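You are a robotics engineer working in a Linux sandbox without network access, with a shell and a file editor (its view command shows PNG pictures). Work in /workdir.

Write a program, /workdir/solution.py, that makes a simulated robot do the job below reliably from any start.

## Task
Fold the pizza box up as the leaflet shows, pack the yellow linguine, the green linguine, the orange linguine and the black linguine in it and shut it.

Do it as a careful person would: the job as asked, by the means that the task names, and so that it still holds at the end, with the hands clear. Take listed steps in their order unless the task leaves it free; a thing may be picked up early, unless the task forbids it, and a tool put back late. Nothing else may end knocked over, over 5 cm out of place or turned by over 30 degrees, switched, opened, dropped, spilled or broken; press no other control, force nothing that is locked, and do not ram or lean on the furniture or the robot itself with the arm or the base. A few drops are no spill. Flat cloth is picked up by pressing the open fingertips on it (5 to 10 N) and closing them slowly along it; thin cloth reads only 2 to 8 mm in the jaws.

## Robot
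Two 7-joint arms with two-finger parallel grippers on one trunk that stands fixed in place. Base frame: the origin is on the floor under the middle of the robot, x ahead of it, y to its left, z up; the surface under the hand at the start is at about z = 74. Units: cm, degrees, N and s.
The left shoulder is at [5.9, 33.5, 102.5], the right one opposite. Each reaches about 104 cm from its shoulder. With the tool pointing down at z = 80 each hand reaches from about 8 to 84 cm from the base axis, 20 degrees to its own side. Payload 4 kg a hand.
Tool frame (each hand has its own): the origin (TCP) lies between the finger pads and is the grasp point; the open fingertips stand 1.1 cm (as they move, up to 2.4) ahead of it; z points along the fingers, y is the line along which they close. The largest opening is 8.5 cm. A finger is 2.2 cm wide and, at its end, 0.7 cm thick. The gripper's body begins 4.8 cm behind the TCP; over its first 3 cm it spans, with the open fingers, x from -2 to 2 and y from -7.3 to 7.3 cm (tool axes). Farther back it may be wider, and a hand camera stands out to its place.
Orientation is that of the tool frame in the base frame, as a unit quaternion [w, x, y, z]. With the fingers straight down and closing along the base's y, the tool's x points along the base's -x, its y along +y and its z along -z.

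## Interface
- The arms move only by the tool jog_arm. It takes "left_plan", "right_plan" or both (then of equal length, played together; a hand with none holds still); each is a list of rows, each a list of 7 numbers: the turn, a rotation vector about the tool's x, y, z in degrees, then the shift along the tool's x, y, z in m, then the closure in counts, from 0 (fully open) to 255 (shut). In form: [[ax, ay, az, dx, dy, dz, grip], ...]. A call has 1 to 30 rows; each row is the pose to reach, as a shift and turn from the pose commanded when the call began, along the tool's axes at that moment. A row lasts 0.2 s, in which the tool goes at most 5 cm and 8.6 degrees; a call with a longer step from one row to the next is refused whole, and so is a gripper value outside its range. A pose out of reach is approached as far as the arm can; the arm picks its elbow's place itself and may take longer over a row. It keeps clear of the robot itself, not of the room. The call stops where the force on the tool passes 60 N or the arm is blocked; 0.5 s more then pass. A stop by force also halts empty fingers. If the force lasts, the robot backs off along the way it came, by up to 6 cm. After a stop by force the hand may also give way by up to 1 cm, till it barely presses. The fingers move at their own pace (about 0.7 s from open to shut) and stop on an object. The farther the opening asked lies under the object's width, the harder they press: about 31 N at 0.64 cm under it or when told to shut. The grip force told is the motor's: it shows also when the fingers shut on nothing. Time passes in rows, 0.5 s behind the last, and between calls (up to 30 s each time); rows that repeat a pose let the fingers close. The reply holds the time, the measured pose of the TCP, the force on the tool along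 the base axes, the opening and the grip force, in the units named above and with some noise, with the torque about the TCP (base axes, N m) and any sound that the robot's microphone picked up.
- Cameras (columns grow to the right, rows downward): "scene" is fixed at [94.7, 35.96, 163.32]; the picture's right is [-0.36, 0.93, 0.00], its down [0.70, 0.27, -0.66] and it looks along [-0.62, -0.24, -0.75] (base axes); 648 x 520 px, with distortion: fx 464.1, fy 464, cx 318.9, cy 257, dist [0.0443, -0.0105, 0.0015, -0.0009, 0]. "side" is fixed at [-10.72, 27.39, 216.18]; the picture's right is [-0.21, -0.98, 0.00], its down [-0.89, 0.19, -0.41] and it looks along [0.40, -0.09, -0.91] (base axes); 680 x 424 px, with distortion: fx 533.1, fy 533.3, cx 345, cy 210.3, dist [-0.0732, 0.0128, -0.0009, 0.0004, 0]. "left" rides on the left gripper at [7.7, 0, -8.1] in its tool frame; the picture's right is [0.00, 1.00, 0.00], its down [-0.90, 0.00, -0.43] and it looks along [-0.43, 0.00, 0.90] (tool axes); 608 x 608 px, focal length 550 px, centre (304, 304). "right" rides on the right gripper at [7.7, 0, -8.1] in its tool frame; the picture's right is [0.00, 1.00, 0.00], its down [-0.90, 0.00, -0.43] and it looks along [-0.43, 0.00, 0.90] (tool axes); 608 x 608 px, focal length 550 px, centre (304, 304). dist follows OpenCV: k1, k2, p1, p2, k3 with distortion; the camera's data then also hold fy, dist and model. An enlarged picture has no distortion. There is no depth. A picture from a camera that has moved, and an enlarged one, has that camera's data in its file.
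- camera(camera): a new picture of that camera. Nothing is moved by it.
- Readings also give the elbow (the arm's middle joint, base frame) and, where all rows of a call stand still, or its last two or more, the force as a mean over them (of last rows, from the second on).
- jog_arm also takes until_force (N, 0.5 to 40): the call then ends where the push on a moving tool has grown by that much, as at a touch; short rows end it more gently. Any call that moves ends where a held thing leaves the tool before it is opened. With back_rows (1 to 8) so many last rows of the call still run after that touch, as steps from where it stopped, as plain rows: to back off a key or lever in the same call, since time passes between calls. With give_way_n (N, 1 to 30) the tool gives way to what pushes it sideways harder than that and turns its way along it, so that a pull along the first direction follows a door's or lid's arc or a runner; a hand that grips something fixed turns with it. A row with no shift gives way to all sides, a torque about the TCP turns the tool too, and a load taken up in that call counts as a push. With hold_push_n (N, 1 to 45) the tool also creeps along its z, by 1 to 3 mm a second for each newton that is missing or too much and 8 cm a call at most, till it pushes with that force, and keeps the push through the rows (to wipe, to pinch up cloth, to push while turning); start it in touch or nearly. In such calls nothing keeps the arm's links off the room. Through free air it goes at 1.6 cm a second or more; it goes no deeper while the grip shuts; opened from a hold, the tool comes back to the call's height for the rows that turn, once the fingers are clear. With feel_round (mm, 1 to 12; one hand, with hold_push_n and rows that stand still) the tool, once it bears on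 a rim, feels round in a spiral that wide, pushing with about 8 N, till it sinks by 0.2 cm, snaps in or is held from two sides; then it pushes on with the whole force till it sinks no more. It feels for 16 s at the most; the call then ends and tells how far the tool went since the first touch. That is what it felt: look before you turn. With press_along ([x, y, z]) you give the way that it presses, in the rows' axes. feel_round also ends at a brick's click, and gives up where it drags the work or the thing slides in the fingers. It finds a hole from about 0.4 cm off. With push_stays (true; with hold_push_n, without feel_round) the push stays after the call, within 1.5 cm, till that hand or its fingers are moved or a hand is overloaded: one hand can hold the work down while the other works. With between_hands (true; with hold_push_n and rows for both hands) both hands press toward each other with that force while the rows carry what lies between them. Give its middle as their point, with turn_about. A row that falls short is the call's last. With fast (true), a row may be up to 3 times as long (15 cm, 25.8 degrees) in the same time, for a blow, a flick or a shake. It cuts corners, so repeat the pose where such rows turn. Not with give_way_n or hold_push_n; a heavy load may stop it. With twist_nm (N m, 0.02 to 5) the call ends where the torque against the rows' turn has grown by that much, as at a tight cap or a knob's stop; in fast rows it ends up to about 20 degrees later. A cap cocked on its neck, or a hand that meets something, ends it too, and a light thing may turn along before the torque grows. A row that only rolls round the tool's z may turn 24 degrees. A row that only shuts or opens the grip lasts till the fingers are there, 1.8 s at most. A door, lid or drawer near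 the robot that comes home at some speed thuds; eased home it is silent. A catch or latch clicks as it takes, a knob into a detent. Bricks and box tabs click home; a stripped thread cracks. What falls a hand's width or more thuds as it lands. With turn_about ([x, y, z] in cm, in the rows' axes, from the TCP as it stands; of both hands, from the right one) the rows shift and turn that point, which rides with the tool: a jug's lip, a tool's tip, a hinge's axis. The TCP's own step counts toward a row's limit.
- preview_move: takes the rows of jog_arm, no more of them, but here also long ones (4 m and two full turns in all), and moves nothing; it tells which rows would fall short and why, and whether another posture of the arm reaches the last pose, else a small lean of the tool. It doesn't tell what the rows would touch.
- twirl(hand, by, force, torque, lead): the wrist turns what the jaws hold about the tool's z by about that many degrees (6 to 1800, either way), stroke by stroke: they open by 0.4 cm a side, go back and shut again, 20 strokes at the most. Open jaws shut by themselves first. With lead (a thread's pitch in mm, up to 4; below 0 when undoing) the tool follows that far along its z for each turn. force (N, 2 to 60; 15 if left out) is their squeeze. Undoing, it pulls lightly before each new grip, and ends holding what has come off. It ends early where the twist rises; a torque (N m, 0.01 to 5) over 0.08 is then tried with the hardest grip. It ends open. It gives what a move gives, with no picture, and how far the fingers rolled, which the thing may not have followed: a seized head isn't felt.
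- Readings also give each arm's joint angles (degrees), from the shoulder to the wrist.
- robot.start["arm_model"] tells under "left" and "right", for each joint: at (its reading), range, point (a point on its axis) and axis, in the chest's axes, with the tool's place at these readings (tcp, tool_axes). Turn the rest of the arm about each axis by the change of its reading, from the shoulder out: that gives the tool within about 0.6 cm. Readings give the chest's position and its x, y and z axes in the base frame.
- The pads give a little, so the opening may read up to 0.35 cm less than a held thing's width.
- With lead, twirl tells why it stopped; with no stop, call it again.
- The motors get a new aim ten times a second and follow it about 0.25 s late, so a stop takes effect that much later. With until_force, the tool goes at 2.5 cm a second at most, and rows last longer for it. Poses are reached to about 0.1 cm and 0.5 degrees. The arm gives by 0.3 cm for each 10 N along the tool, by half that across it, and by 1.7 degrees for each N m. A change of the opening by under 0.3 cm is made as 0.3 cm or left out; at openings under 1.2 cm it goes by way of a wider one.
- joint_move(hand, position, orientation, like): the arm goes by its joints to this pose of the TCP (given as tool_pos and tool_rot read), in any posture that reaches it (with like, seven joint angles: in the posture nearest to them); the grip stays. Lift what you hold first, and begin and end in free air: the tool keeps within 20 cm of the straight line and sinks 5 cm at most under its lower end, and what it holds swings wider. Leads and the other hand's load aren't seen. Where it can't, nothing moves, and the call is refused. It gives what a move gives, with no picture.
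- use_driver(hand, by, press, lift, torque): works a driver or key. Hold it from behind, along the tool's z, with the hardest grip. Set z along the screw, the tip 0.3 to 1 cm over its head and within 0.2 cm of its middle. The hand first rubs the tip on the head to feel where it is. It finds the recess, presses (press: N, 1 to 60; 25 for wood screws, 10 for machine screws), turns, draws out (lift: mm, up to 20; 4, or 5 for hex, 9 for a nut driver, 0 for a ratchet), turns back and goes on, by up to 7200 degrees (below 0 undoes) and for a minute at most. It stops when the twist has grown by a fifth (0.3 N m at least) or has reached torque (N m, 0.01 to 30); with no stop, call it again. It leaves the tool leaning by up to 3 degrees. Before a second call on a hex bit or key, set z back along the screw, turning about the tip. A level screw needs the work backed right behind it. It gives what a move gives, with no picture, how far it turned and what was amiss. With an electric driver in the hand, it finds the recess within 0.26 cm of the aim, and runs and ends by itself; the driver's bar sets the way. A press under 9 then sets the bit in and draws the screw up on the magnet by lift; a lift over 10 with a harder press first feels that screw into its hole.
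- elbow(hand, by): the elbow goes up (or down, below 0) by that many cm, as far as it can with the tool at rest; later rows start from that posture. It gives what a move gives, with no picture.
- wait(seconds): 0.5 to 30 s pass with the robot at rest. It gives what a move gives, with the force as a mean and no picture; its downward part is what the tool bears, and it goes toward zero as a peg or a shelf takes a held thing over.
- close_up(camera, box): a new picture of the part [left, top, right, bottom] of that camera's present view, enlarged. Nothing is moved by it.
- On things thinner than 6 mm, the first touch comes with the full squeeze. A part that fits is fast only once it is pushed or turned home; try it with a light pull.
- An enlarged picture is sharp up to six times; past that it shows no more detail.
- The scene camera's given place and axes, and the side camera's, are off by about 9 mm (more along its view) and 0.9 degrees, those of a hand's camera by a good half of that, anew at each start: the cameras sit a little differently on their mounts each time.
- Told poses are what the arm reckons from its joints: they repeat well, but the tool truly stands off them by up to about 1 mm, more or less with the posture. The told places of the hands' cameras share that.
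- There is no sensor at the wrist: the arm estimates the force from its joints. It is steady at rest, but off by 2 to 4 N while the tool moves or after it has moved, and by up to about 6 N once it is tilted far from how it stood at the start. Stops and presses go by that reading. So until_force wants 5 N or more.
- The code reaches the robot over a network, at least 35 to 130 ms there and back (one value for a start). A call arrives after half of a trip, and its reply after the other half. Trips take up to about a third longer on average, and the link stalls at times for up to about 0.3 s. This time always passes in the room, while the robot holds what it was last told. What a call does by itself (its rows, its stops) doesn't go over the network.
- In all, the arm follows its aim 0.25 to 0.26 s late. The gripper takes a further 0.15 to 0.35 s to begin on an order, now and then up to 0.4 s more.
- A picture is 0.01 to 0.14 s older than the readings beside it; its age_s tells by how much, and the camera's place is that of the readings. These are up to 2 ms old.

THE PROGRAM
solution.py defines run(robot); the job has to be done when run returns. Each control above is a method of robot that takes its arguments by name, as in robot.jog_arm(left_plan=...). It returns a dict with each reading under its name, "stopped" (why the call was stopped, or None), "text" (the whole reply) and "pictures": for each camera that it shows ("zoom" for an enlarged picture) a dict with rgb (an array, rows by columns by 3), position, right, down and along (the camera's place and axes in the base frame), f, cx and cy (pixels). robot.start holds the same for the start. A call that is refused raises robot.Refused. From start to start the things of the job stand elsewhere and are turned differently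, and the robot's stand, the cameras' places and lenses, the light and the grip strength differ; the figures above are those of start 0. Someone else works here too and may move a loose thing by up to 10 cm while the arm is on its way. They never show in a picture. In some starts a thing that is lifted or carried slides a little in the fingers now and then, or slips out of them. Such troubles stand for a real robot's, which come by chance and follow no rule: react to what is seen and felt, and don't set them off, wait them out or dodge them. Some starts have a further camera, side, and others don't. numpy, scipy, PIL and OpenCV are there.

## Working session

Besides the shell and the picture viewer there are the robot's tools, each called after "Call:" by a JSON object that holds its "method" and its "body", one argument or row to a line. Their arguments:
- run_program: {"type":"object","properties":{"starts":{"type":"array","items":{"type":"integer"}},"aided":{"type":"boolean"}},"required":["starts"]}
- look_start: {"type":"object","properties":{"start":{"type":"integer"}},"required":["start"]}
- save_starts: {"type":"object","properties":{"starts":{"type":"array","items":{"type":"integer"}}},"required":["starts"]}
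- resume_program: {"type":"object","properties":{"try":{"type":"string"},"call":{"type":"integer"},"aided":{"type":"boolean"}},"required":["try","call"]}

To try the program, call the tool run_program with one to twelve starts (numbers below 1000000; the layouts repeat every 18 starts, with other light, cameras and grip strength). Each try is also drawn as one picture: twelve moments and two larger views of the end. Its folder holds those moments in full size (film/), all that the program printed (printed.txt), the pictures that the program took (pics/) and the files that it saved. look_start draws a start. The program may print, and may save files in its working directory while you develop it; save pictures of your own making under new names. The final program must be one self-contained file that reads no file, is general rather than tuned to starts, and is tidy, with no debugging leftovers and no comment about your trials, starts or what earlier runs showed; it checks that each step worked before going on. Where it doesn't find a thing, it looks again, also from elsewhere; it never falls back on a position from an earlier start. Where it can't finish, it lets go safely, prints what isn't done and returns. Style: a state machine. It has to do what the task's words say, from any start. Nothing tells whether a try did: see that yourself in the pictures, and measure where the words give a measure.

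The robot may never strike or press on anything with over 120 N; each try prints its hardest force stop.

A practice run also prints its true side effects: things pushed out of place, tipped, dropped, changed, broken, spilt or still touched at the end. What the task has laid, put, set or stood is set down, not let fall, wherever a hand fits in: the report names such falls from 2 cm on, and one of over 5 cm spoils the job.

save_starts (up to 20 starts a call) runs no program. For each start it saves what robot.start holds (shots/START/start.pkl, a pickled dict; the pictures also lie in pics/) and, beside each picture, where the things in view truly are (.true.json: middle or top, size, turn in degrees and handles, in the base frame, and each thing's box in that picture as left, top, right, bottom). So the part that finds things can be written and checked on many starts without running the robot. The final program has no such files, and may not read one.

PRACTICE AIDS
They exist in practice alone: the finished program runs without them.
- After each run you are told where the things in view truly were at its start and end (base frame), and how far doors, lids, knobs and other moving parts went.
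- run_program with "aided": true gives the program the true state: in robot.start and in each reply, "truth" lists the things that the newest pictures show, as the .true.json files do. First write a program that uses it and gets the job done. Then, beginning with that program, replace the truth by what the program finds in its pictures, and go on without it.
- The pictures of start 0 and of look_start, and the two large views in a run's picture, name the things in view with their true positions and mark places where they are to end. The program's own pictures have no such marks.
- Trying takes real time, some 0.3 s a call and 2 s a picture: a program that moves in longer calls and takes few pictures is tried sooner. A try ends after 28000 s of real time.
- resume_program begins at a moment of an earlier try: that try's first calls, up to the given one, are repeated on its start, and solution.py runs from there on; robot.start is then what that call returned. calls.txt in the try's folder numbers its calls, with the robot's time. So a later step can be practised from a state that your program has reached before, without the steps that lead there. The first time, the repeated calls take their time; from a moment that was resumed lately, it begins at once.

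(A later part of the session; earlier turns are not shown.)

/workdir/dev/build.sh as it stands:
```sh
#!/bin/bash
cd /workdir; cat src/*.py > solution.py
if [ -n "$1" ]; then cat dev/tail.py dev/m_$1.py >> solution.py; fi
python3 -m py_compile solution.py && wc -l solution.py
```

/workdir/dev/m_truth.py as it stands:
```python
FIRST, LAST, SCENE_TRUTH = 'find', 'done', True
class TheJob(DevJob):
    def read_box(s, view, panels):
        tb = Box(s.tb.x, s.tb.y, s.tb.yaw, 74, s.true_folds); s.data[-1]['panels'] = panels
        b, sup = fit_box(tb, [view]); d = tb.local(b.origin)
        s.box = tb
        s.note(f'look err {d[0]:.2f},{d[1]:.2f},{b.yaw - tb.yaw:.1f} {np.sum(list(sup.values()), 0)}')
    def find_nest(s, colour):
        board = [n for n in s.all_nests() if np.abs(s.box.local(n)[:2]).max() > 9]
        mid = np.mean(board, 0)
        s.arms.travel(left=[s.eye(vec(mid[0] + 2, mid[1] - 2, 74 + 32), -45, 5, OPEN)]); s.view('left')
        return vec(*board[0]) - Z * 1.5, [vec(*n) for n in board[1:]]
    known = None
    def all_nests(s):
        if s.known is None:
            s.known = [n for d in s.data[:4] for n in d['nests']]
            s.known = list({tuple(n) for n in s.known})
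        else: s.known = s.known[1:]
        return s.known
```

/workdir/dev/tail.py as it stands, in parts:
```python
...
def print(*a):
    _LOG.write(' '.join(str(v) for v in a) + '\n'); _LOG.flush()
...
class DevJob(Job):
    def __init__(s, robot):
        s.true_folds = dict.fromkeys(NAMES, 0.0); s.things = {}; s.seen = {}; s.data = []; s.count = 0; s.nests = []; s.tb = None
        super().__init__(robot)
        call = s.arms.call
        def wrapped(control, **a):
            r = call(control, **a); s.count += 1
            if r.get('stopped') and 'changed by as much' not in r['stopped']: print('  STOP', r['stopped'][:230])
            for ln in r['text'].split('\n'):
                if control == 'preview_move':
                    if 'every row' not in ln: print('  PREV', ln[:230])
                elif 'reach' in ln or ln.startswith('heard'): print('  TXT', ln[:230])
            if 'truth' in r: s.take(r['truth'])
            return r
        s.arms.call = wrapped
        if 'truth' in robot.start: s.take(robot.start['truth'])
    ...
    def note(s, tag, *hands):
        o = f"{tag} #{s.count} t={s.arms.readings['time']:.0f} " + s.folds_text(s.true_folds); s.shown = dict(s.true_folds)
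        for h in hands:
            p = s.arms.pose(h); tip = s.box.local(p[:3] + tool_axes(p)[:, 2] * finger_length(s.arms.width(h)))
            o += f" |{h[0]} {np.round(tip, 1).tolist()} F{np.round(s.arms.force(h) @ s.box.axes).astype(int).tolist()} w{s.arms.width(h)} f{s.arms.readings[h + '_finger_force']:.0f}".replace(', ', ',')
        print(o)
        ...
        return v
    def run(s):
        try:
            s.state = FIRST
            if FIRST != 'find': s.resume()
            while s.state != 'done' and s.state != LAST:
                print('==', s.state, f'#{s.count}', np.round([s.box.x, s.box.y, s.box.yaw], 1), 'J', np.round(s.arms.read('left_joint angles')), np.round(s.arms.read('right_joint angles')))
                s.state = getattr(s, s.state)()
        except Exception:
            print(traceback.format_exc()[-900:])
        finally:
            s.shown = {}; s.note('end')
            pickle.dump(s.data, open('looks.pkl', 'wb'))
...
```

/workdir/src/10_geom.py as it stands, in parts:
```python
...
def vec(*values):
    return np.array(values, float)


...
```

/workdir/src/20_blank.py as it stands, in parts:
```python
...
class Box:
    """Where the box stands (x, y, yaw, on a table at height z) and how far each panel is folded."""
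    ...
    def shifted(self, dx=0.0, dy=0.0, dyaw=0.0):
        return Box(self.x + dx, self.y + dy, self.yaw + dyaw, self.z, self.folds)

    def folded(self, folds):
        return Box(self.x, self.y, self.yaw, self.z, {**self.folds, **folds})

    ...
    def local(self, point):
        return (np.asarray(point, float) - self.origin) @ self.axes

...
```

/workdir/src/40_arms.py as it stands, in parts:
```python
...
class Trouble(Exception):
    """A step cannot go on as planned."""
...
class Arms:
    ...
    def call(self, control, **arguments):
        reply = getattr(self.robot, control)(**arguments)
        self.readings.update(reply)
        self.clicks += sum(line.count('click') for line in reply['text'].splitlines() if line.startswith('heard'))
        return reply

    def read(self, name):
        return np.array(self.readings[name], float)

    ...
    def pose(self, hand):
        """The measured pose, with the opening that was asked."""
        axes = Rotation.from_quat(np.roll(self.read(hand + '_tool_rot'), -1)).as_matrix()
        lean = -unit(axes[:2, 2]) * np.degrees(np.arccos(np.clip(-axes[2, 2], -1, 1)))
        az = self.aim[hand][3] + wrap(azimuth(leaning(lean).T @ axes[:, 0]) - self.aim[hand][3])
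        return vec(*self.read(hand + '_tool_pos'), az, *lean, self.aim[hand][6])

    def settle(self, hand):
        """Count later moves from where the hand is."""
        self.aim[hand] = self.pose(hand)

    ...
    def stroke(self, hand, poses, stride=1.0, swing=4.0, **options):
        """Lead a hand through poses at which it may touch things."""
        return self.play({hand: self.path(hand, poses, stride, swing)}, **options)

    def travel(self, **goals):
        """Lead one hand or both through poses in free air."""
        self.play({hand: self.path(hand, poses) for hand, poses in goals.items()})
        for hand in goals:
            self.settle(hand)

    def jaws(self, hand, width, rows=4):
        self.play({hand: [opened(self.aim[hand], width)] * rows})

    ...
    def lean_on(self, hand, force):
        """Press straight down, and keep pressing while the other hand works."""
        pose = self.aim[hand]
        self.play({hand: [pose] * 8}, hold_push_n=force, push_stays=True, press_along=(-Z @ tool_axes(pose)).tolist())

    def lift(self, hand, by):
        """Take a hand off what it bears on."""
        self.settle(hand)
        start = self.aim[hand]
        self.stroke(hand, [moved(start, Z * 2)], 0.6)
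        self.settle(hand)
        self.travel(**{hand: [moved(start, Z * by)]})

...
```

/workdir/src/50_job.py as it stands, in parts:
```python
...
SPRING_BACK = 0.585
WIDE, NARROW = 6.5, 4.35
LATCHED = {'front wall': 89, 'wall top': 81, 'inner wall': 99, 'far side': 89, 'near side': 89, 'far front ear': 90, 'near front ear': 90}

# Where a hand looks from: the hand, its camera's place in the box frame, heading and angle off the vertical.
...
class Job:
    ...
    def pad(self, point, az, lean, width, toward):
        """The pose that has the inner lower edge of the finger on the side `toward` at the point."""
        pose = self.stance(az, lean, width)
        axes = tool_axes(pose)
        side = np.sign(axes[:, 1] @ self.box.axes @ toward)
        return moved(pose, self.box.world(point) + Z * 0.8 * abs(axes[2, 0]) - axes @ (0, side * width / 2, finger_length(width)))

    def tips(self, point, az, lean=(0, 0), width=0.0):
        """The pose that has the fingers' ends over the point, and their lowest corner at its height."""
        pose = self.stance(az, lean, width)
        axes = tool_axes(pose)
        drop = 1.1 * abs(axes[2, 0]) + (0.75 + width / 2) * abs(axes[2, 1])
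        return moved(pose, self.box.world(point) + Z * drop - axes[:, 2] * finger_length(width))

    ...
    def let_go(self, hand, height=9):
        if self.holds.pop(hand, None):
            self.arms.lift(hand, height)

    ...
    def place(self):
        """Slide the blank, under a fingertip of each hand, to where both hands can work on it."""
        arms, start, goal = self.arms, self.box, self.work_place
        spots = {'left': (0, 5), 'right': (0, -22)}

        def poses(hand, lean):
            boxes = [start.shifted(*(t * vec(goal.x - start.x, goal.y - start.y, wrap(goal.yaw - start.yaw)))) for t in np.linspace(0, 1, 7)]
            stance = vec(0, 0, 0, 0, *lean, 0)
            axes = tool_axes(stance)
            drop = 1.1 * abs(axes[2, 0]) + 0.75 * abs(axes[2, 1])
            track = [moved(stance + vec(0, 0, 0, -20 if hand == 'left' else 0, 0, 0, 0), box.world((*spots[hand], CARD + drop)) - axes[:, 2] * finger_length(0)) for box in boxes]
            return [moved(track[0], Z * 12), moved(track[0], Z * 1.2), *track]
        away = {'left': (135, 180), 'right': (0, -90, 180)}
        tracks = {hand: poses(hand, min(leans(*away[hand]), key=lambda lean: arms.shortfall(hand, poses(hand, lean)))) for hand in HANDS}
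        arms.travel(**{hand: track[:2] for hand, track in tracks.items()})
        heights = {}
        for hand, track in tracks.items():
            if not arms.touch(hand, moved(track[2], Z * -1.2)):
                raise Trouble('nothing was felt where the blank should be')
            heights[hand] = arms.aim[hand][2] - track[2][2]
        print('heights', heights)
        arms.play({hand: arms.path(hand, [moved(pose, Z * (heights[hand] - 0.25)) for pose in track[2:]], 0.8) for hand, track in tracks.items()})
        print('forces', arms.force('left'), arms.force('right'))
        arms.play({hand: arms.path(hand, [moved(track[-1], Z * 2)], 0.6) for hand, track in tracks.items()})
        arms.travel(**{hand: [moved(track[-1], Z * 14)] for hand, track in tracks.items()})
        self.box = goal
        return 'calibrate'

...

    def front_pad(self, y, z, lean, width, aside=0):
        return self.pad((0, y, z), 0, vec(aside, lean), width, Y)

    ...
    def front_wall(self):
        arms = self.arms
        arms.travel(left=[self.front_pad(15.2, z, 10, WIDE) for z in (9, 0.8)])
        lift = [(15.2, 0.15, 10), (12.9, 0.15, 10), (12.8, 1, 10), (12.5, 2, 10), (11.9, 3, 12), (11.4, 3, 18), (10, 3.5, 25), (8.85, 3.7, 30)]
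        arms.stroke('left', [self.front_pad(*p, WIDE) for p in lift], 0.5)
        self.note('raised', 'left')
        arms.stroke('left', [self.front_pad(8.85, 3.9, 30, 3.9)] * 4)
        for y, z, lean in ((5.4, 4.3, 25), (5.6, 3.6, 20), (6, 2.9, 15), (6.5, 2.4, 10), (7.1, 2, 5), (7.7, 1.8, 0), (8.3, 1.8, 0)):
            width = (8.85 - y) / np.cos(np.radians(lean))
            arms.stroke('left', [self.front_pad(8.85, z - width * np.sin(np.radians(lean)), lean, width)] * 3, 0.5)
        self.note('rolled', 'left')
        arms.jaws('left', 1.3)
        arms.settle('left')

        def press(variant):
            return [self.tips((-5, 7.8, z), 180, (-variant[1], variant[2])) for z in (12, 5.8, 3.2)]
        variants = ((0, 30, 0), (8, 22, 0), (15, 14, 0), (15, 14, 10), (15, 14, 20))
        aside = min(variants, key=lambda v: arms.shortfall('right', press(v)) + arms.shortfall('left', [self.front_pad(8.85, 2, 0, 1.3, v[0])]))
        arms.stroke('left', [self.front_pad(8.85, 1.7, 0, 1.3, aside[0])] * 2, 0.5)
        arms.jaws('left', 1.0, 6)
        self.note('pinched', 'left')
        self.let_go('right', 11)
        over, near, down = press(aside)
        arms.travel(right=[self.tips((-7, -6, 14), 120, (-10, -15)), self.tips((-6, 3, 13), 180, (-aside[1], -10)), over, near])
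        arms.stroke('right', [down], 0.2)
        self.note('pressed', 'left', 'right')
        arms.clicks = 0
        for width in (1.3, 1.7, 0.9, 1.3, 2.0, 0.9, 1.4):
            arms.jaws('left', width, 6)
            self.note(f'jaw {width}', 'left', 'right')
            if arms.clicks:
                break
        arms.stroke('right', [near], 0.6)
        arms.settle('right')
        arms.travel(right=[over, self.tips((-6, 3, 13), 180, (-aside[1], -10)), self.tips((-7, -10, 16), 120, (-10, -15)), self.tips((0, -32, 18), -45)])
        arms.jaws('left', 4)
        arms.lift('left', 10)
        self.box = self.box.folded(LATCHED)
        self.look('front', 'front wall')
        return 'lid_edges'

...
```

View /workdir/m.jpg

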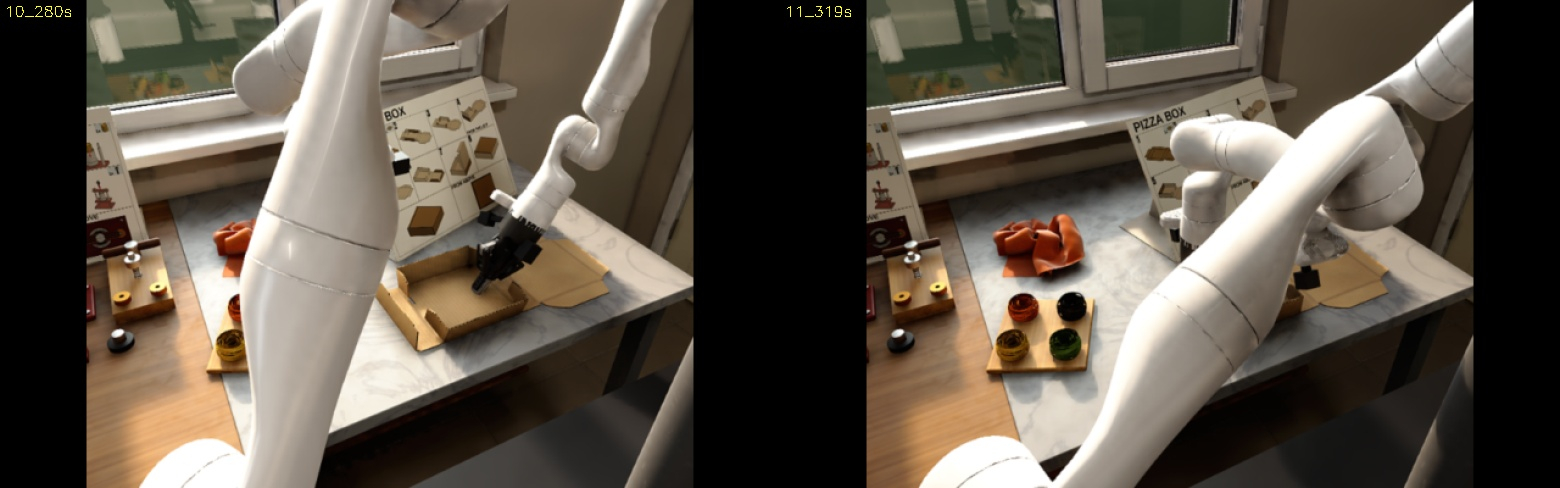

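```bash
cd /workdir; python3 - <<'E'
import re
p='src/50_job.py'; s=open(p).read()
a=s.index("        def press(variant):"); b=s.index("        self.box = self.box.folded(LATCHED)")
s=s[:a]+'''        arms.stroke('left', [self.front_pad(8.85, 1.7, 0, 1.3)] * 2, 0.5)
        arms.jaws('left', 1.0, 6)
        self.note('pinched', 'left')
        return 'lock'

    def lock(self):
        arms = self.arms
        self.let_go('right', 9)
        over, near, down = (self.tips((-5, PRESS_Y, z), 180, PRESS_LEAN) for z in (9, 5.8, 3.2))
        via = [self.tips((-3, -9, 11), 90, (0, -40)), self.tips((-5, -6, 11), 180, PRESS_LEAN)]
        arms.travel(right=[*via, over, near])
        self.note('near', 'left', 'right')
        arms.stroke('right', [down], 0.2)
        self.note('pressed', 'left', 'right')
        arms.clicks = 0
        for width in (1.3, 1.7, 0.9, 1.3, 2.0, 0.9, 1.4):
            arms.jaws('left', width, 6)
            self.note(f'jaw {width}', 'left', 'right')
            if arms.clicks:
                break
        arms.stroke('right', [near], 0.6)
        arms.settle('right')
        arms.travel(right=[over, *via[::-1], self.tips((0, -32, 18), -45)])
        arms.jaws('left', 4)
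        arms.lift('left', 10)
'''+s[b:]
s=s.replace("WIDE, NARROW = 6.5, 4.35\n","WIDE, NARROW = 6.5, 4.35\nPRESS_Y, PRESS_LEAN = 8.1, (-5, -35)\n")
s=s.replace("heights[hand] - 0.25","heights[hand] - 0.7")
open(p,'w').write(s)
p='dev/tail.py'; s=open(p).read()
s=s.replace("        super().__init__(robot)\n","""        if 'arm_model' not in robot.start or FIRST != 'find':
            robot.start['arm_model'] = {h: dict(point=[None, [5.9, 33.5 * g, 0]], axis=[[0, 0, -1]] * 7, at=robot.start[h + '_joint angles']) for h, g in (('left', 1), ('right', -1))}
        super().__init__(robot)
""")
s=s.replace("    def run(s):\n","""    def resume(s):
        for cam in ('scene', 'left', 'right', 'scene'): s.arms.call('camera', camera=cam)
        s.true_folds.update(RESUME.get('folds', {}))
        s.box = Box(s.tb.x, s.tb.y, s.tb.yaw, 74, s.true_folds); s.holds.update(RESUME.get('holds', {}))
        for h, w in RESUME.get('widths', {}).items(): s.arms.aim[h][6] = w
        print('resume', np.round(s.arms.aim['left'], 1), np.round(s.arms.aim['right'], 1))
    def run(s):
""")
open(p,'w').write(s)
s=open('dev/m_truth.py').read()
open('dev/m_res.py','w').write(s.replace("FIRST, LAST, SCENE_TRUTH = 'find', 'done', True","FIRST, LAST, SCENE_TRUTH = 'lock', 'pack', True\nRESUME = dict(holds={'right': 'floor, from behind'}, widths={'left': 1.0, 'right': 0})"))
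E
dev/build.sh res; cat > dev/log.sh <<'E'
#!/bin/bash
cd /workdir; N=$(ls runs | tail -1 | cut -d_ -f1); for R in runs/${N}_*; do echo "#### $R"; cat $R/log.txt | tail -${1:-200} | cut -c1-${2:-220}; done
E
chmod +x dev/log.sh
```

```text
1193 solution.py
```

Call:
{"method": "resume_program", "body": {
  "try": "044_start33",
  "call": 195,
  "aided": true
}}

```text
start 33: the program ran to its end; ended at 367 s after 37 calls; force stops 0; side effects: pizza box lid is still touched; pizza box right dust is still touched; pizza box right back ear is still touched; pizza box left side is still touched; pizza box left back ear is still touched; picture: runs/045_start33/film.png
truly, at the start (base frame, cm): pizza box middle [44.6, -15.7, 74.1], turned -179.0 degrees; linguine middle [49.5, 26.0, 76.5], turned -114.0 degrees; pizza box inside top [44.6, -15.9, 74.3], turned -179.0 degrees; linguine middle [46.0, 18.2, 76.5], turned -44.0 degrees; linguine middle [57.9, 22.2, 76.5], turned 26.0 degrees; linguine middle [54.3, 14.4, 76.5], turned 96.0 degrees; pizza box front wall middle [44.3, -4.9, 74.1], turned to -0.0 degrees (shut 90.0, open 0.0); pizza box wall top middle [44.2, -2.4, 74.1], turned to -0.0 degrees (shut 90.0, open 0.0); pizza box inner wall middle [44.2, 0.0, 74.1], turned to 0.0 degrees (shut 90.0, open 0.0); pizza box left front ear middle [54.6, -4.5, 74.1], turned to -0.0 degrees (shut 90.0, open 0.0); pizza box right front ear middle [34.0, -5.0, 74.1], turned to -0.0 degrees (shut 90.0, open 0.0); thumb nut middle [68.5, 35.0, 77.3], turned 90.0 degrees; pizza box left side middle [54.9, -15.5, 74.1], turned to 0.0 degrees (shut 90.0, open 0.0); pizza box right side middle [34.2, -16.0, 74.1], turned to 0.0 degrees (shut 90.0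, open 0.0); press piston middle [60.5, 42.5, 75.4], turned 90.0 degrees; thumb nut middle [68.5, 41.0, 77.3], turned 90.0 degrees
truly, at the end (base frame, cm): pizza box middle [33.1, 0.4, 76.5], turned 93.0 degrees; linguine middle [49.5, 26.0, 76.5], turned -114.0 degrees; pizza box inside top [32.9, 0.4, 76.6], turned 93.0 degrees; linguine middle [46.0, 18.2, 76.5], turned -44.0 degrees; linguine middle [57.9, 22.2, 76.5], turned 26.0 degrees; linguine middle [54.3, 14.4, 76.5], turned 96.0 degrees; pizza box back wall middle [23.4, -0.2, 71.8], turned to 5.8 degrees (shut 90.0, open 0.0); pizza box lid middle [14.6, -0.5, 75.4], turned to 54.6 degrees (shut 90.0, open 0.0); pizza box left back ear middle [25.9, -6.6, 75.7], turned to 119.1 degrees (shut 90.0, open 0.0); pizza box right back ear middle [25.1, 6.0, 75.0], turned to 109.5 degrees (shut 90.0, open 0.0); pizza box left lid wing middle [14.8, -9.9, 75.8], turned to 0.0 degrees (shut 90.0, open 0.0); pizza box right lid wing middle [13.9, 8.8, 75.5], turned to 3.1 degrees (shut 90.0, open 0.0); pizza box left side middle [32.5, -8.3, 78.6], turned to 75.4 degrees (shut 90.0, open 0.0); pizza box lid flap middle [6.3, -0.8, 80.8], turned to 0.8 degrees (shut 90.0, open 0.0); pizza box right side middle [31.7, 8.7, 78.2], turned to 86.3 degrees (shut 90.0, open 0.0); pizza box left front ear middle [39.8, -5.3, 83.1], turned to 82.8 degrees (shut 90.0, open 0.0)
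truly, parts that move: pizza box front wall turns from 90 (shut) to 0 (open) degrees: -0 at the start, -0.2 to 91.2 on the way, 79.3 at the end; pizza box wall top turns from 90 (shut) to 0 (open) degrees: -0 at the start, -4.4 to 57.4 on the way, -4.4 at the end; pizza box inner wall turns from 90 (shut) to 0 (open) degrees: 0 at the start, 0 to 154.8 on the way, 122.2 at the end; pizza box left front ear turns from 90 (shut) to 0 (open) degrees: -0 at the start, -0.3 to 142 on the way, 82.8 at the end; pizza box right front ear turns from 90 (shut) to 0 (open) degrees: -0 at the start, -4.7 to 143.5 on the way, 88.2 at the end; pizza box left side turns from 90 (shut) to 0 (open) degrees: 0 at the start, 0 to 134.3 on the way, 75.4 at the end; pizza box right side turns from 90 (shut) to 0 (open) degrees: 0 at the start, 0 to 136.7 on the way, 86.3 at the end; pizza box back wall turns from 90 (shut) to 0 (open) degrees: -0 at the start, -1.7 to 6 on the way, 5.8 at the end
```

```bash
cd /workdir; dev/log.sh
```

```text
#### runs/045_start33
resume [44.5 -6.7 77.5  0.9  0.2  0.6  1. ] [ 45.  -20.4  76.2   1.1  -0.2 -35.5   0. ]
== lock #4 [ 44.8 -15.    0.7] J [-105.  -67. -113.   82.  -63.   73.   -3.] [-12.  46.  -5. 117. -59.  38.  63.]
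  STOP stopped in row 7 (left hand): the held thing left the tool; the commanded pose is now the measured one
near #9 t=320 FS=88 NS=88 FFE=90 NFE=90 FBE=82 NBE=83 FW=91 WT=57 IW=120 |l [-0.1,9.3,0.5] F[-1,1,1] w1.07 f3 |r [-5.0,8.0,6.4] F[-1,-1,0] w0.0 f30
pressed #10 t=324  |l [-0.1,9.2,0.5] F[-1,3,0] w1.05 f3 |r [-4.9,8.1,3.8] F[0,-4,2] w0.0 f30
jaw 1.3 #11 t=326 WT=52 |l [-0.1,9.2,0.4] F[-1,3,0] w1.36 f1 |r [-4.9,8.1,3.8] F[0,-4,2] w0.0 f30
jaw 1.7 #12 t=327 WT=48 |l [-0.1,9.2,0.4] F[-1,2,0] w1.68 f1 |r [-4.9,8.1,3.8] F[0,-3,1] w0.0 f30
jaw 0.9 #13 t=330 WT=56 IW=121 BW=-2 |l [-0.1,9.4,0.4] F[-2,3,1] w1.05 f6 |r [-4.9,8.1,3.8] F[1,-3,1] w0.0 f31
jaw 1.3 #14 t=333 WT=50 |l [-0.1,9.5,0.5] F[-1,2,0] w1.36 f4 |r [-4.9,8.1,3.7] F[0,-2,-1] w0.0 f30
jaw 2.0 #15 t=335 WT=43 IW=118 |l [-0.1,9.4,0.5] F[0,1,1] w2.08 f1 |r [-5.0,8.1,3.7] F[0,-2,0] w0.0 f30
jaw 0.9 #16 t=337 WT=56 IW=121 |l [-0.1,9.4,0.5] F[-1,2,1] w1.07 f5 |r [-5.0,8.1,3.7] F[-1,-1,0] w0.0 f31
jaw 1.4 #17 t=339 WT=50 |l [-0.1,9.4,0.5] F[0,3,1] w1.47 f2 |r [-5.0,8.1,3.7] F[0,-2,-1] w0.0 f30
look err 0.00,0.00,0.0 [83  0] #27 t=357 FFE=88 NFE=88 FW=79 WT=-4 IW=122 BW=-2
== lid_edges #27 [ 37.6  -0.7 -86.7] J [-121.  -34. -125.  102.  -60.   67.  110.] [-20.  21.  -0. 101.   0.  59. -24.]
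  PREV right hand would fall short: row 15, 16, 17 (row 15: the arm would meet the other arm; short by 2.6 cm and 6.0 degrees; no clear posture reaches the last pose from here; it does with the tool turned by [15.0, 1.0,
  PREV right hand would fall short: row 14, 15, 16, 17 (row 14: the arm would meet the other arm; short by 0.4 cm and 1.0 degrees; no clear posture reaches the last pose from here; it does with the tool turned by [14.0, 
  PREV right hand would fall short: row 12, 13, 14, 15 (row 12: the arm would meet the other arm; short by 2.9 cm and 5.0 degrees; no clear posture reaches the last pose from here; it does with the tool turned by [-13.0,
  PREV right hand would fall short: row 11, 12, 13, 14, 15 (row 11: the arm would meet the other arm; short by 1.0 cm and 2.0 degrees; no clear posture reaches the last pose from here; it does with the tool turned by [14
  PREV right hand would fall short: row 18, 19, 20 (row 18: the arm would meet the robot's body; short by 1.3 cm and 4.0 degrees; another posture of the arm reaches the last pose)
  PREV right hand would fall short: row 16, 17 (row 16: the arm would meet the robot's body; short by 0.8 cm and 2.0 degrees; another posture of the arm reaches the last pose)
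Traceback (most recent call last):
  File "solution.py", line 1163, in run
    s.state = getattr(s, s.state)()
              ~~~~~~~~~~~~~~~~~~~^^
  File "solution.py", line 967, in lid_edges
    self.look('lid')
    ~~~~~~~~~^^^^^^^
  File "solution.py", line 697, in look
    self.go_to_look(hand, *where)
    ~~~~~~~~~~~~~~~^^^^^^^^^^^^^^
  File "solution.py", line 692, in go_to_look
    self.arms.travel(**{hand: poses(self.arms.choose(hand, poses, ((0, 0), (0, -10), (25, 0), (25, -10), (-25, 0), (0, 10))))})
                                    ~~~~~~~~~~~~~~~~^^^^^^^^^^^^^^^^^^^^^^^^^^^^^^^^^^^^^^^^^^^^^^^^^^^^^^^^^^^^^^^^^^^^^^^^
  File "solution.py", line 589, in choose
    raise Trouble(f'the {hand} hand does not reach its work')
<run_path>.Trouble: the right hand does not reach its work

end #37 t=367 FS=75 NS=86 FFE=83 NFE=88 FBE=119 NBE=110 FW=79 WT=-4 IW=122 BW=6 L=55 NW=3
```

```bash
cd /workdir; python3 - <<'E'
p='src/50_job.py'; s=open(p).read()
a=s.index("        arms.jaws('left', 1.3)\n        arms.settle('left')"); b=s.index("        over, near, down = (self.tips((-5, PRESS_Y")
s=s[:a]+'''        arms.jaws('left', 1.3)
        return 'lock'

    def lock(self):
        arms = self.arms
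        arms.stroke('left', [self.front_pad(8.85, 1.5, 0, 1.3)] * 2, 0.5)
        self.let_go('right', 9)
        arms.jaws('left', 1.0, 6)
        self.note('pinched', 'left')
        self.box = self.box.shifted(*(self.box.axes[:2, 1] * (self.box.local(arms.pose('left')[:3])[1] - 8.3)))
'''+s[b:]
s=s.replace("""        arms.jaws('left', 4)
        arms.lift('left', 10)
""","""        arms.stroke('left', [self.front_pad(9.2, 1.5, 0, width) for width in (2, 3, 4, 5, 6, 7)])
        arms.lift('left', 10)
        if not arms.clicks:
            raise Trouble('no click')
""")
open(p,'w').write(s)
E
sed -i "s/= 'lock', 'pack'/= 'front_wall', 'done'/; s/'left': 1.0/'left': 0/" dev/m_res.py; dev/build.sh res
```

```text
1194 solution.py
```

Call:
{"method": "resume_program", "body": {
  "try": "044_start33",
  "call": 181,
  "aided": true
}}

```text
start 33: the program ran to its end; ended at 351 s after 36 calls; force stops 0; side effects: none; picture: runs/046_start33/film.png
truly, at the start (base frame, cm): pizza box middle [44.6, -15.7, 74.1], turned -179.0 degrees; linguine middle [49.5, 26.0, 76.5], turned -114.0 degrees; pizza box inside top [44.6, -15.9, 74.3], turned -179.0 degrees; linguine middle [46.0, 18.2, 76.5], turned -44.0 degrees; linguine middle [57.9, 22.2, 76.5], turned 26.0 degrees; linguine middle [54.3, 14.4, 76.5], turned 96.0 degrees; pizza box front wall middle [44.3, -4.9, 74.1], turned to -0.0 degrees (shut 90.0, open 0.0); pizza box wall top middle [44.2, -2.4, 74.1], turned to -0.0 degrees (shut 90.0, open 0.0); pizza box inner wall middle [44.2, 0.0, 74.1], turned to 0.0 degrees (shut 90.0, open 0.0); pizza box left front ear middle [54.6, -4.5, 74.1], turned to -0.0 degrees (shut 90.0, open 0.0); pizza box right front ear middle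 [34.0, -5.0, 74.1], turned to -0.0 degrees (shut 90.0, open 0.0); thumb nut middle [68.5, 35.0, 77.3], turned 90.0 degrees; pizza box left side middle [54.9, -15.5, 74.1], turned to 0.0 degrees (shut 90.0, open 0.0); pizza box right side middle [34.2, -16.0, 74.1], turned to 0.0 degrees (shut 90.0, open 0.0); press piston middle [60.5, 42.5, 75.4], turned 90.0 degrees; thumb nut middle [68.5, 41.0, 77.3], turned 90.0 degrees
truly, at the end (base frame, cm): pizza box middle [44.6, -17.4, 74.1], turned -179.0 degrees; linguine middle [49.5, 26.0, 76.5], turned -114.0 degrees; pizza box inside top [44.6, -17.6, 74.3], turned -179.0 degrees; linguine middle [46.0, 18.2, 76.5], turned -44.0 degrees; linguine middle [57.9, 22.2, 76.5], turned 26.0 degrees; linguine middle [54.3, 14.4, 76.5], turned 96.0 degrees; pizza box inner wall middle [44.4, -8.2, 78.8], turned to 84.2 degrees (shut 90.0, open 0.0); pizza box wall top middle [44.4, -6.2, 78.0], turned to 28.1 degrees (shut 90.0, open 0.0); pizza box front wall middle [44.4, -7.5, 75.9], turned to 54.0 degrees (shut 90.0, open 0.0); pizza box left front ear middle [50.2, -8.6, 76.7], turned to 81.5 degrees (shut 90.0, open 0.0); pizza box right front ear middle [38.6, -8.8, 76.7], turned to 81.6 degrees (shut 90.0, open 0.0); pizza box left side middle [53.0, -17.3, 76.3], turned to 81.9 degrees (shut 90.0, open 0.0); pizza box right side middle [36.1, -17.5, 76.3], turned to 81.9 degrees (shut 90.0, open 0.0); pizza box left back ear middle [50.8, -26.0, 76.6], turned to 81.8 degrees (shut 90.0, open 0.0); pizza box right back ear middle [38.7, -26.1, 76.6], turned to 82.5 degrees (shut 90.0, open 0.0); pizza box lid flap middle [45.1, -48.4, 74.2], turned to 0.1 degrees (shut 90.0, open 0.0)
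truly, parts that move: pizza box front wall turns from 90 (shut) to 0 (open) degrees: -0 at the start, -0.2 to 91.3 on the way, 54 at the end; pizza box wall top turns from 90 (shut) to 0 (open) degrees: -0 at the start, -2.9 to 55.6 on the way, 28.1 at the end; pizza box inner wall turns from 90 (shut) to 0 (open) degrees: 0 at the start, 0 to 154.8 on the way, 84.2 at the end; pizza box left front ear turns from 90 (shut) to 0 (open) degrees: -0 at the start, -0.3 to 142 on the way, 81.5 at the end; pizza box right front ear turns from 90 (shut) to 0 (open) degrees: -0 at the start, -4.7 to 143.5 on the way, 81.6 at the end; pizza box left side turns from 90 (shut) to 0 (open) degrees: 0 at the start, 0 to 134.3 on the way, 81.9 at the end; pizza box right side turns from 90 (shut) to 0 (open) degrees: 0 at the start, 0 to 136.7 on the way, 81.9 at the end; pizza box back wall turns from 90 (shut) to 0 (open) degrees: -0 at the start, -1.9 to 1 on the way, -0 at the end
```

```bash
cd /workdir; dev/log.sh
```

```text
#### runs/046_start33
resume [ 44.5   1.4  93.4 -89.   -0.5  25.7   0. ] [ 45.  -20.5  76.2   1.1  -0.2 -35.4   0. ]
== front_wall #4 [ 44.8 -15.1   1. ] J [-120.  -35. -122.  102.  -61.   68.  110.] [-12.  46.  -5. 117. -59.  38.  63.]
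raised #6 t=289 FS=75 NS=76 FFE=92 NFE=88 FBE=82 NBE=83 FW=85 IW=87 |l [0.1,6.2,5.4] F[-1,5,-1] w6.55 f2
  STOP stopped in row 2 (left hand): the held thing left the tool; the commanded pose is now the measured one
rolled #15 t=303 FS=86 NS=86 FFE=90 NFE=90 FW=90 WT=28 IW=127 |l [0.2,8.0,2.8] F[0,-5,15] w1.6 f38
== lock #16 [ 44.8 -15.1   1. ] J [-105.  -66. -111.   80.  -62.   74.   -4.] [-12.  46.  -5. 117. -59.  38.  63.]
pinched #20 t=311 WT=48 IW=123 |l [0.3,8.2,2.1] F[-1,3,11] w1.24 f11
near #22 t=318 WT=54 |l [0.2,8.8,0.9] F[-1,11,-1] w1.15 f5 |r [-5.0,7.8,6.7] F[-1,-10,7] w0.0 f30
pressed #23 t=321  |l [0.3,9.0,0.8] F[0,13,-3] w1.11 f5 |r [-4.8,7.9,3.8] F[-1,-13,10] w0.0 f30
jaw 1.3 #24 t=323 WT=46 IW=123 |l [0.2,9.0,0.8] F[1,14,-2] w1.47 f6 |r [-4.9,8.0,3.8] F[0,-13,9] w0.0 f30
jaw 1.7 #25 t=325 WT=45 IW=121 |l [0.3,9.0,0.9] F[1,13,-9] w1.81 f1 |r [-4.9,8.0,3.8] F[0,-13,9] w0.0 f31
jaw 0.9 #26 t=327 WT=56 |l [0.3,9.0,0.9] F[0,14,-3] w1.05 f7 |r [-4.9,8.0,3.8] F[0,-14,8] w0.0 f30
jaw 1.3 #27 t=329 WT=51 |l [0.3,9.0,0.9] F[0,14,-9] w1.36 f2 |r [-4.9,8.0,3.8] F[0,-14,9] w0.0 f31
jaw 2.0 #28 t=331 WT=43 |l [0.3,9.0,0.9] F[0,13,-8] w1.99 f2 |r [-4.9,8.0,3.8] F[0,-14,9] w0.0 f30
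jaw 0.9 #29 t=333 WT=55 IW=122 BW=-2 |l [0.3,9.0,0.9] F[0,13,-3] w1.07 f8 |r [-4.9,8.0,3.8] F[0,-13,9] w0.0 f31
jaw 1.4 #30 t=335 WT=50 |l [0.3,8.9,0.9] F[-1,13,-7] w1.47 f2 |r [-4.8,8.0,3.8] F[0,-14,8] w0.0 f31
Traceback (most recent call last):
  File "solution.py", line 1164, in run
    s.state = getattr(s, s.state)()
              ~~~~~~~~~~~~~~~~~~~^^
  File "solution.py", line 961, in lock
    raise Trouble('no click')
<run_path>.Trouble: no click

end #36 t=351 FS=82 NS=82 FFE=82 NFE=82 FBE=82 NBE=82 FW=54 WT=28 IW=84
```

```bash
cd /workdir; python3 - <<'E'
p='src/50_job.py'; s=open(p).read()
s=s.replace("PRESS_Y, PRESS_LEAN = 8.1, (-5, -35)","PRESS_Y, PRESS_LEAN = 8.2, (-22, -22)")
s=s.replace("""    def front_pad(self, y, z, lean, width, aside=0):
        return self.pad((0, y, z), 0, vec(aside, lean), width, Y)""","""    def front_pad(self, y, z, lean, width, x=0):
        return self.pad((x, y, z), 0, vec(0, lean), width, Y)""")
s=s.replace("(11.4, 3, 18), (10, 3.5, 25), (8.85, 3.7, 30)]\n        arms.stroke('left', [self.front_pad(*p, WIDE) for p in lift], 0.5)",
 "(11.4, 3, 18), (10, 3.5, 25), (8.85, 3.7, 30)]\n        arms.stroke('left', [self.front_pad(*p, WIDE, 1.5) for p in lift], 0.5)")
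s=s.replace("self.front_pad(15.2, z, 10, WIDE)","self.front_pad(15.2, z, 10, WIDE, 1.5)")
s=s.replace("self.front_pad(8.85, 3.9, 30, 3.9)","self.front_pad(8.85, 3.9, 30, 3.9, 1.5)").replace("lean, width)] * 3","lean, width, 1.5)] * 3")
s=s.replace("self.front_pad(8.85, 1.5, 0, 1.3)","self.front_pad(8.85, 1.5, 0, 1.3, 1.5)").replace("self.front_pad(9.2, 1.5, 0, width)","self.front_pad(9.2, 1.5, 0, width, 1.5)")
s=s.replace("self.tips((-5, PRESS_Y, z)","self.tips((-5.3, PRESS_Y, z)").replace("self.tips((-5, -6, 11), 180","self.tips((-5.3, -4, 10), 180")
open(p,'w').write(s)
E
dev/build.sh res
```

```text
1194 solution.py
```

Call:
{"method": "resume_program", "body": {
  "try": "044_start33",
  "call": 181,
  "aided": true
}}

```text
start 33: the program ran to its end; ended at 352 s after 35 calls; force stops 0; side effects: none; picture: runs/047_start33/film.png
truly, at the start (base frame, cm): pizza box middle [44.6, -15.7, 74.1], turned -179.0 degrees; linguine middle [49.5, 26.0, 76.5], turned -114.0 degrees; pizza box inside top [44.6, -15.9, 74.3], turned -179.0 degrees; linguine middle [46.0, 18.2, 76.5], turned -44.0 degrees; linguine middle [57.9, 22.2, 76.5], turned 26.0 degrees; linguine middle [54.3, 14.4, 76.5], turned 96.0 degrees; pizza box front wall middle [44.3, -4.9, 74.1], turned to -0.0 degrees (shut 90.0, open 0.0); pizza box wall top middle [44.2, -2.4, 74.1], turned to -0.0 degrees (shut 90.0, open 0.0); pizza box inner wall middle [44.2, 0.0, 74.1], turned to 0.0 degrees (shut 90.0, open 0.0); pizza box left front ear middle [54.6, -4.5, 74.1], turned to -0.0 degrees (shut 90.0, open 0.0); pizza box right front ear middle [34.0, -5.0, 74.1], turned to -0.0 degrees (shut 90.0, open 0.0); thumb nut middle [68.5, 35.0, 77.3], turned 90.0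 degrees; pizza box left side middle [54.9, -15.5, 74.1], turned to 0.0 degrees (shut 90.0, open 0.0); pizza box right side middle [34.2, -16.0, 74.1], turned to 0.0 degrees (shut 90.0, open 0.0); press piston middle [60.5, 42.5, 75.4], turned 90.0 degrees; thumb nut middle [68.5, 41.0, 77.3], turned 90.0 degrees
truly, at the end (base frame, cm): pizza box middle [45.0, -17.3, 74.1], turned -179.0 degrees; linguine middle [49.5, 26.0, 76.5], turned -114.0 degrees; pizza box inside top [45.0, -17.4, 74.3], turned -179.0 degrees; linguine middle [46.0, 18.2, 76.5], turned -44.0 degrees; linguine middle [57.9, 22.2, 76.5], turned 26.0 degrees; linguine middle [54.3, 14.4, 76.5], turned 96.0 degrees; pizza box inner wall middle [44.9, -8.3, 78.7], turned to 80.2 degrees (shut 90.0, open 0.0); pizza box wall top middle [44.8, -6.2, 78.0], turned to 35.2 degrees (shut 90.0, open 0.0); pizza box front wall middle [44.9, -7.4, 75.9], turned to 55.2 degrees (shut 90.0, open 0.0); pizza box left front ear middle [50.6, -8.6, 76.6], turned to 83.5 degrees (shut 90.0, open 0.0); pizza box right front ear middle [39.2, -8.7, 76.6], turned to 83.5 degrees (shut 90.0, open 0.0); pizza box left side middle [53.3, -17.2, 76.3], turned to 84.3 degrees (shut 90.0, open 0.0); pizza box right side middle [36.6, -17.4, 76.3], turned to 84.3 degrees (shut 90.0, open 0.0); pizza box left back ear middle [51.0, -25.9, 76.5], turned to 82.0 degrees (shut 90.0, open 0.0); pizza box lid flap middle [45.4, -48.3, 74.2], turned to 0.1 degrees (shut 90.0, open 0.0); pizza box right back ear middle [39.1, -26.0, 76.5], turned to 82.8 degrees (shut 90.0, open 0.0)
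truly, parts that move: pizza box front wall turns from 90 (shut) to 0 (open) degrees: -0 at the start, -0 to 91.3 on the way, 55.2 at the end; pizza box wall top turns from 90 (shut) to 0 (open) degrees: -0 at the start, -2.5 to 70 on the way, 35.2 at the end; pizza box inner wall turns from 90 (shut) to 0 (open) degrees: 0 at the start, 0 to 128.1 on the way, 80.2 at the end; pizza box left front ear turns from 90 (shut) to 0 (open) degrees: -0 at the start, -0 to 97.3 on the way, 83.5 at the end; pizza box right front ear turns from 90 (shut) to 0 (open) degrees: -0 at the start, -0 to 94.3 on the way, 83.5 at the end; pizza box left side turns from 90 (shut) to 0 (open) degrees: 0 at the start, 0 to 88.1 on the way, 84.3 at the end; pizza box right side turns from 90 (shut) to 0 (open) degrees: 0 at the start, 0 to 88.1 on the way, 84.3 at the end; pizza box back wall turns from 90 (shut) to 0 (open) degrees: 0.5 at the start, -1.2 to 0.5 on the way, 0 at the end
```

```bash
cd /workdir; dev/log.sh
```

```text
#### runs/047_start33
resume [ 44.5   1.4  93.4 -89.   -0.5  25.7   0. ] [ 45.  -20.5  76.2   1.1  -0.2 -35.4   0. ]
== front_wall #4 [ 44.8 -15.1   1. ] J [-120.  -35. -122.  102.  -61.   68.  110.] [-12.  46.  -5. 117. -59.  38.  63.]
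raised #6 t=289 FS=75 NS=76 FFE=92 NFE=88 FBE=82 NBE=83 FW=85 IW=87 |l [1.6,6.2,5.4] F[-1,5,-1] w6.55 f2
rolled #14 t=303 FS=86 NS=86 FFE=90 NFE=90 FW=90 WT=28 IW=127 |l [1.6,8.1,2.8] F[-2,-4,16] w1.55 f42
== lock #15 [ 44.8 -15.1   1. ] J [-107.  -66. -112.   78.  -62.   75.   -4.] [-12.  46.  -5. 117. -59.  38.  63.]
pinched #19 t=312 WT=48 IW=123 |l [1.7,8.3,2.1] F[-1,3,10] w1.2 f10
near #21 t=319 WT=53 |l [1.8,8.3,2.0] F[0,3,9] w1.11 f6 |r [-5.3,8.3,6.5] F[1,1,1] w0.0 f31
pressed #22 t=323 WT=70 IW=107 |l [1.4,8.3,1.5] F[-1,3,2] w1.11 f8 |r [-5.2,8.2,5.0] F[-5,-3,27] w0.0 f32
jaw 1.3 #23 t=324 IW=109 |l [1.5,8.2,1.5] F[-1,1,0] w1.32 f0 |r [-5.2,8.2,5.0] F[-4,-2,26] w0.0 f32
jaw 1.7 #24 t=326  |l [1.5,8.2,1.5] F[-1,-1,0] w1.72 f0 |r [-5.2,8.2,5.0] F[-4,-2,26] w0.0 f32
jaw 0.9 #25 t=329  |l [1.5,8.4,1.6] F[-1,3,1] w1.05 f5 |r [-5.2,8.2,5.0] F[-4,-3,26] w0.0 f32
jaw 1.3 #26 t=330  |l [1.5,8.2,1.6] F[0,1,1] w1.32 f0 |r [-5.2,8.2,5.0] F[-4,-2,26] w0.0 f32
jaw 2.0 #27 t=333  |l [1.5,8.2,1.6] F[0,0,0] w1.99 f0 |r [-5.1,8.2,5.0] F[-3,-2,26] w0.0 f32
jaw 0.9 #28 t=335  |l [1.5,8.4,1.5] F[-1,2,0] w1.05 f7 |r [-5.1,8.2,5.0] F[-3,-2,26] w0.0 f32
jaw 1.4 #29 t=337  |l [1.5,8.3,1.5] F[0,0,0] w1.41 f0 |r [-5.1,8.2,5.0] F[-3,-2,26] w0.0 f32
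Traceback (most recent call last):
  File "solution.py", line 1164, in run
    s.state = getattr(s, s.state)()
              ~~~~~~~~~~~~~~~~~~~^^
  File "solution.py", line 961, in lock
    raise Trouble('no click')
<run_path>.Trouble: no click

end #35 t=352 FS=84 NS=84 FFE=84 NFE=84 FBE=82 NBE=83 FW=55 WT=35 IW=80
```

```bash
cd /workdir; python3 - <<'E'
p='src/50_job.py'; s=open(p).read()
s=s.replace("""        arms.stroke('right', [down], 0.2)
""","""        arms.stroke('right', [down], 0.2)
        arms.lean_on('right', 42)
""").replace("        arms.clicks = 0\n","").replace("        self.note('near', 'left', 'right')\n","        arms.clicks = 0\n")
s=s.replace("""        arms.stroke('right', [near], 0.6)
        arms.settle('right')
        arms.travel(right=[over, *via""","""        arms.lift('right', 5)
        arms.travel(right=[over, *via""")
open(p,'w').write(s)
E
dev/build.sh res
```

```text
1193 solution.py
```

Call:
{"method": "resume_program", "body": {
  "try": "044_start33",
  "call": 181,
  "aided": true
}}

```text
start 33: the program ran to its end; ended at 680 s after 221 calls; force stops 0; side effects: none; picture: runs/048_start33/film.png
truly, at the start (base frame, cm): pizza box middle [44.6, -15.7, 74.1], turned -179.0 degrees; linguine middle [49.5, 26.0, 76.5], turned -114.0 degrees; pizza box inside top [44.6, -15.9, 74.3], turned -179.0 degrees; linguine middle [46.0, 18.2, 76.5], turned -44.0 degrees; linguine middle [57.9, 22.2, 76.5], turned 26.0 degrees; linguine middle [54.3, 14.4, 76.5], turned 96.0 degrees; pizza box front wall middle [44.3, -4.9, 74.1], turned to -0.0 degrees (shut 90.0, open 0.0); pizza box wall top middle [44.2, -2.4, 74.1], turned to -0.0 degrees (shut 90.0, open 0.0); pizza box inner wall middle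 [44.2, 0.0, 74.1], turned to 0.0 degrees (shut 90.0, open 0.0); pizza box left front ear middle [54.6, -4.5, 74.1], turned to -0.0 degrees (shut 90.0, open 0.0); pizza box right front ear middle [34.0, -5.0, 74.1], turned to -0.0 degrees (shut 90.0, open 0.0); thumb nut middle [68.5, 35.0, 77.3], turned 90.0 degrees; pizza box left side middle [54.9, -15.5, 74.1], turned to 0.0 degrees (shut 90.0, open 0.0); pizza box right side middle [34.2, -16.0, 74.1], turned to 0.0 degrees (shut 90.0, open 0.0); press piston middle [60.5, 42.5, 75.4], turned 90.0 degrees; thumb nut middle [68.5, 41.0, 77.3], turned 90.0 degrees
truly, at the end (base frame, cm): pizza box middle [45.5, -15.8, 74.1], turned -180.0 degrees; linguine middle [42.0, -19.0, 75.8], turned -89.0 degrees; pizza box inside top [45.5, -16.0, 74.3], turned -180.0 degrees; linguine middle [42.1, -12.5, 75.8], turned -44.0 degrees; linguine middle [48.8, -19.1, 75.8], turned 51.0 degrees; linguine middle [48.8, -12.5, 75.8], turned 96.0 degrees; pizza box wall top middle [45.5, -7.4, 78.5], turned to 89.6 degrees (shut 90.0, open 0.0); pizza box inner wall middle [45.5, -7.8, 76.3], turned to 89.4 degrees (shut 90.0, open 0.0); pizza box front wall middle [45.5, -7.1, 76.3], turned to 89.3 degrees (shut 90.0, open 0.0); pizza box lid middle [45.5, -16.3, 78.1], turned to 91.8 degrees (shut 90.0, open 0.0); pizza box lid flap middle [45.5, -8.2, 76.1], turned to 88.5 degrees (shut 90.0, open 0.0); pizza box left front ear middle [50.9, -7.4, 76.3], turned to 89.5 degrees (shut 90.0, open 0.0); pizza box right front ear middle [40.0, -7.5, 76.3], turned to 89.5 degrees (shut 90.0, open 0.0); pizza box left lid wing middle [53.3, -16.0, 76.5], turned to 87.5 degrees (shut 90.0, open 0.0); pizza box right lid wing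 middle [37.7, -16.1, 76.5], turned to 87.5 degrees (shut 90.0, open 0.0); pizza box left side middle [53.7, -15.8, 76.3], turned to 89.3 degrees (shut 90.0, open 0.0)
truly, parts that move: pizza box front wall turns from 90 (shut) to 0 (open) degrees: -0 at the start, -0 to 91.2 on the way, 89.3 at the end; pizza box wall top turns from 90 (shut) to 0 (open) degrees: -0 at the start, -2.7 to 91.8 on the way, 89.6 at the end; pizza box inner wall turns from 90 (shut) to 0 (open) degrees: 0 at the start, 0 to 127.1 on the way, 89.4 at the end; pizza box left front ear turns from 90 (shut) to 0 (open) degrees: -0 at the start, -0 to 97.9 on the way, 89.5 at the end; pizza box right front ear turns from 90 (shut) to 0 (open) degrees: -0 at the start, -0 to 93.4 on the way, 89.5 at the end; pizza box left side turns from 90 (shut) to 0 (open) degrees: 0 at the start, 0 to 89.3 on the way, 89.3 at the end; pizza box right side turns from 90 (shut) to 0 (open) degrees: 0 at the start, 0 to 89.3 on the way, 89.3 at the end; pizza box back wall turns from 90 (shut) to 0 (open) degrees: 0.5 at the start, -2.2 to 40 on the way, 39.9 at the end
```

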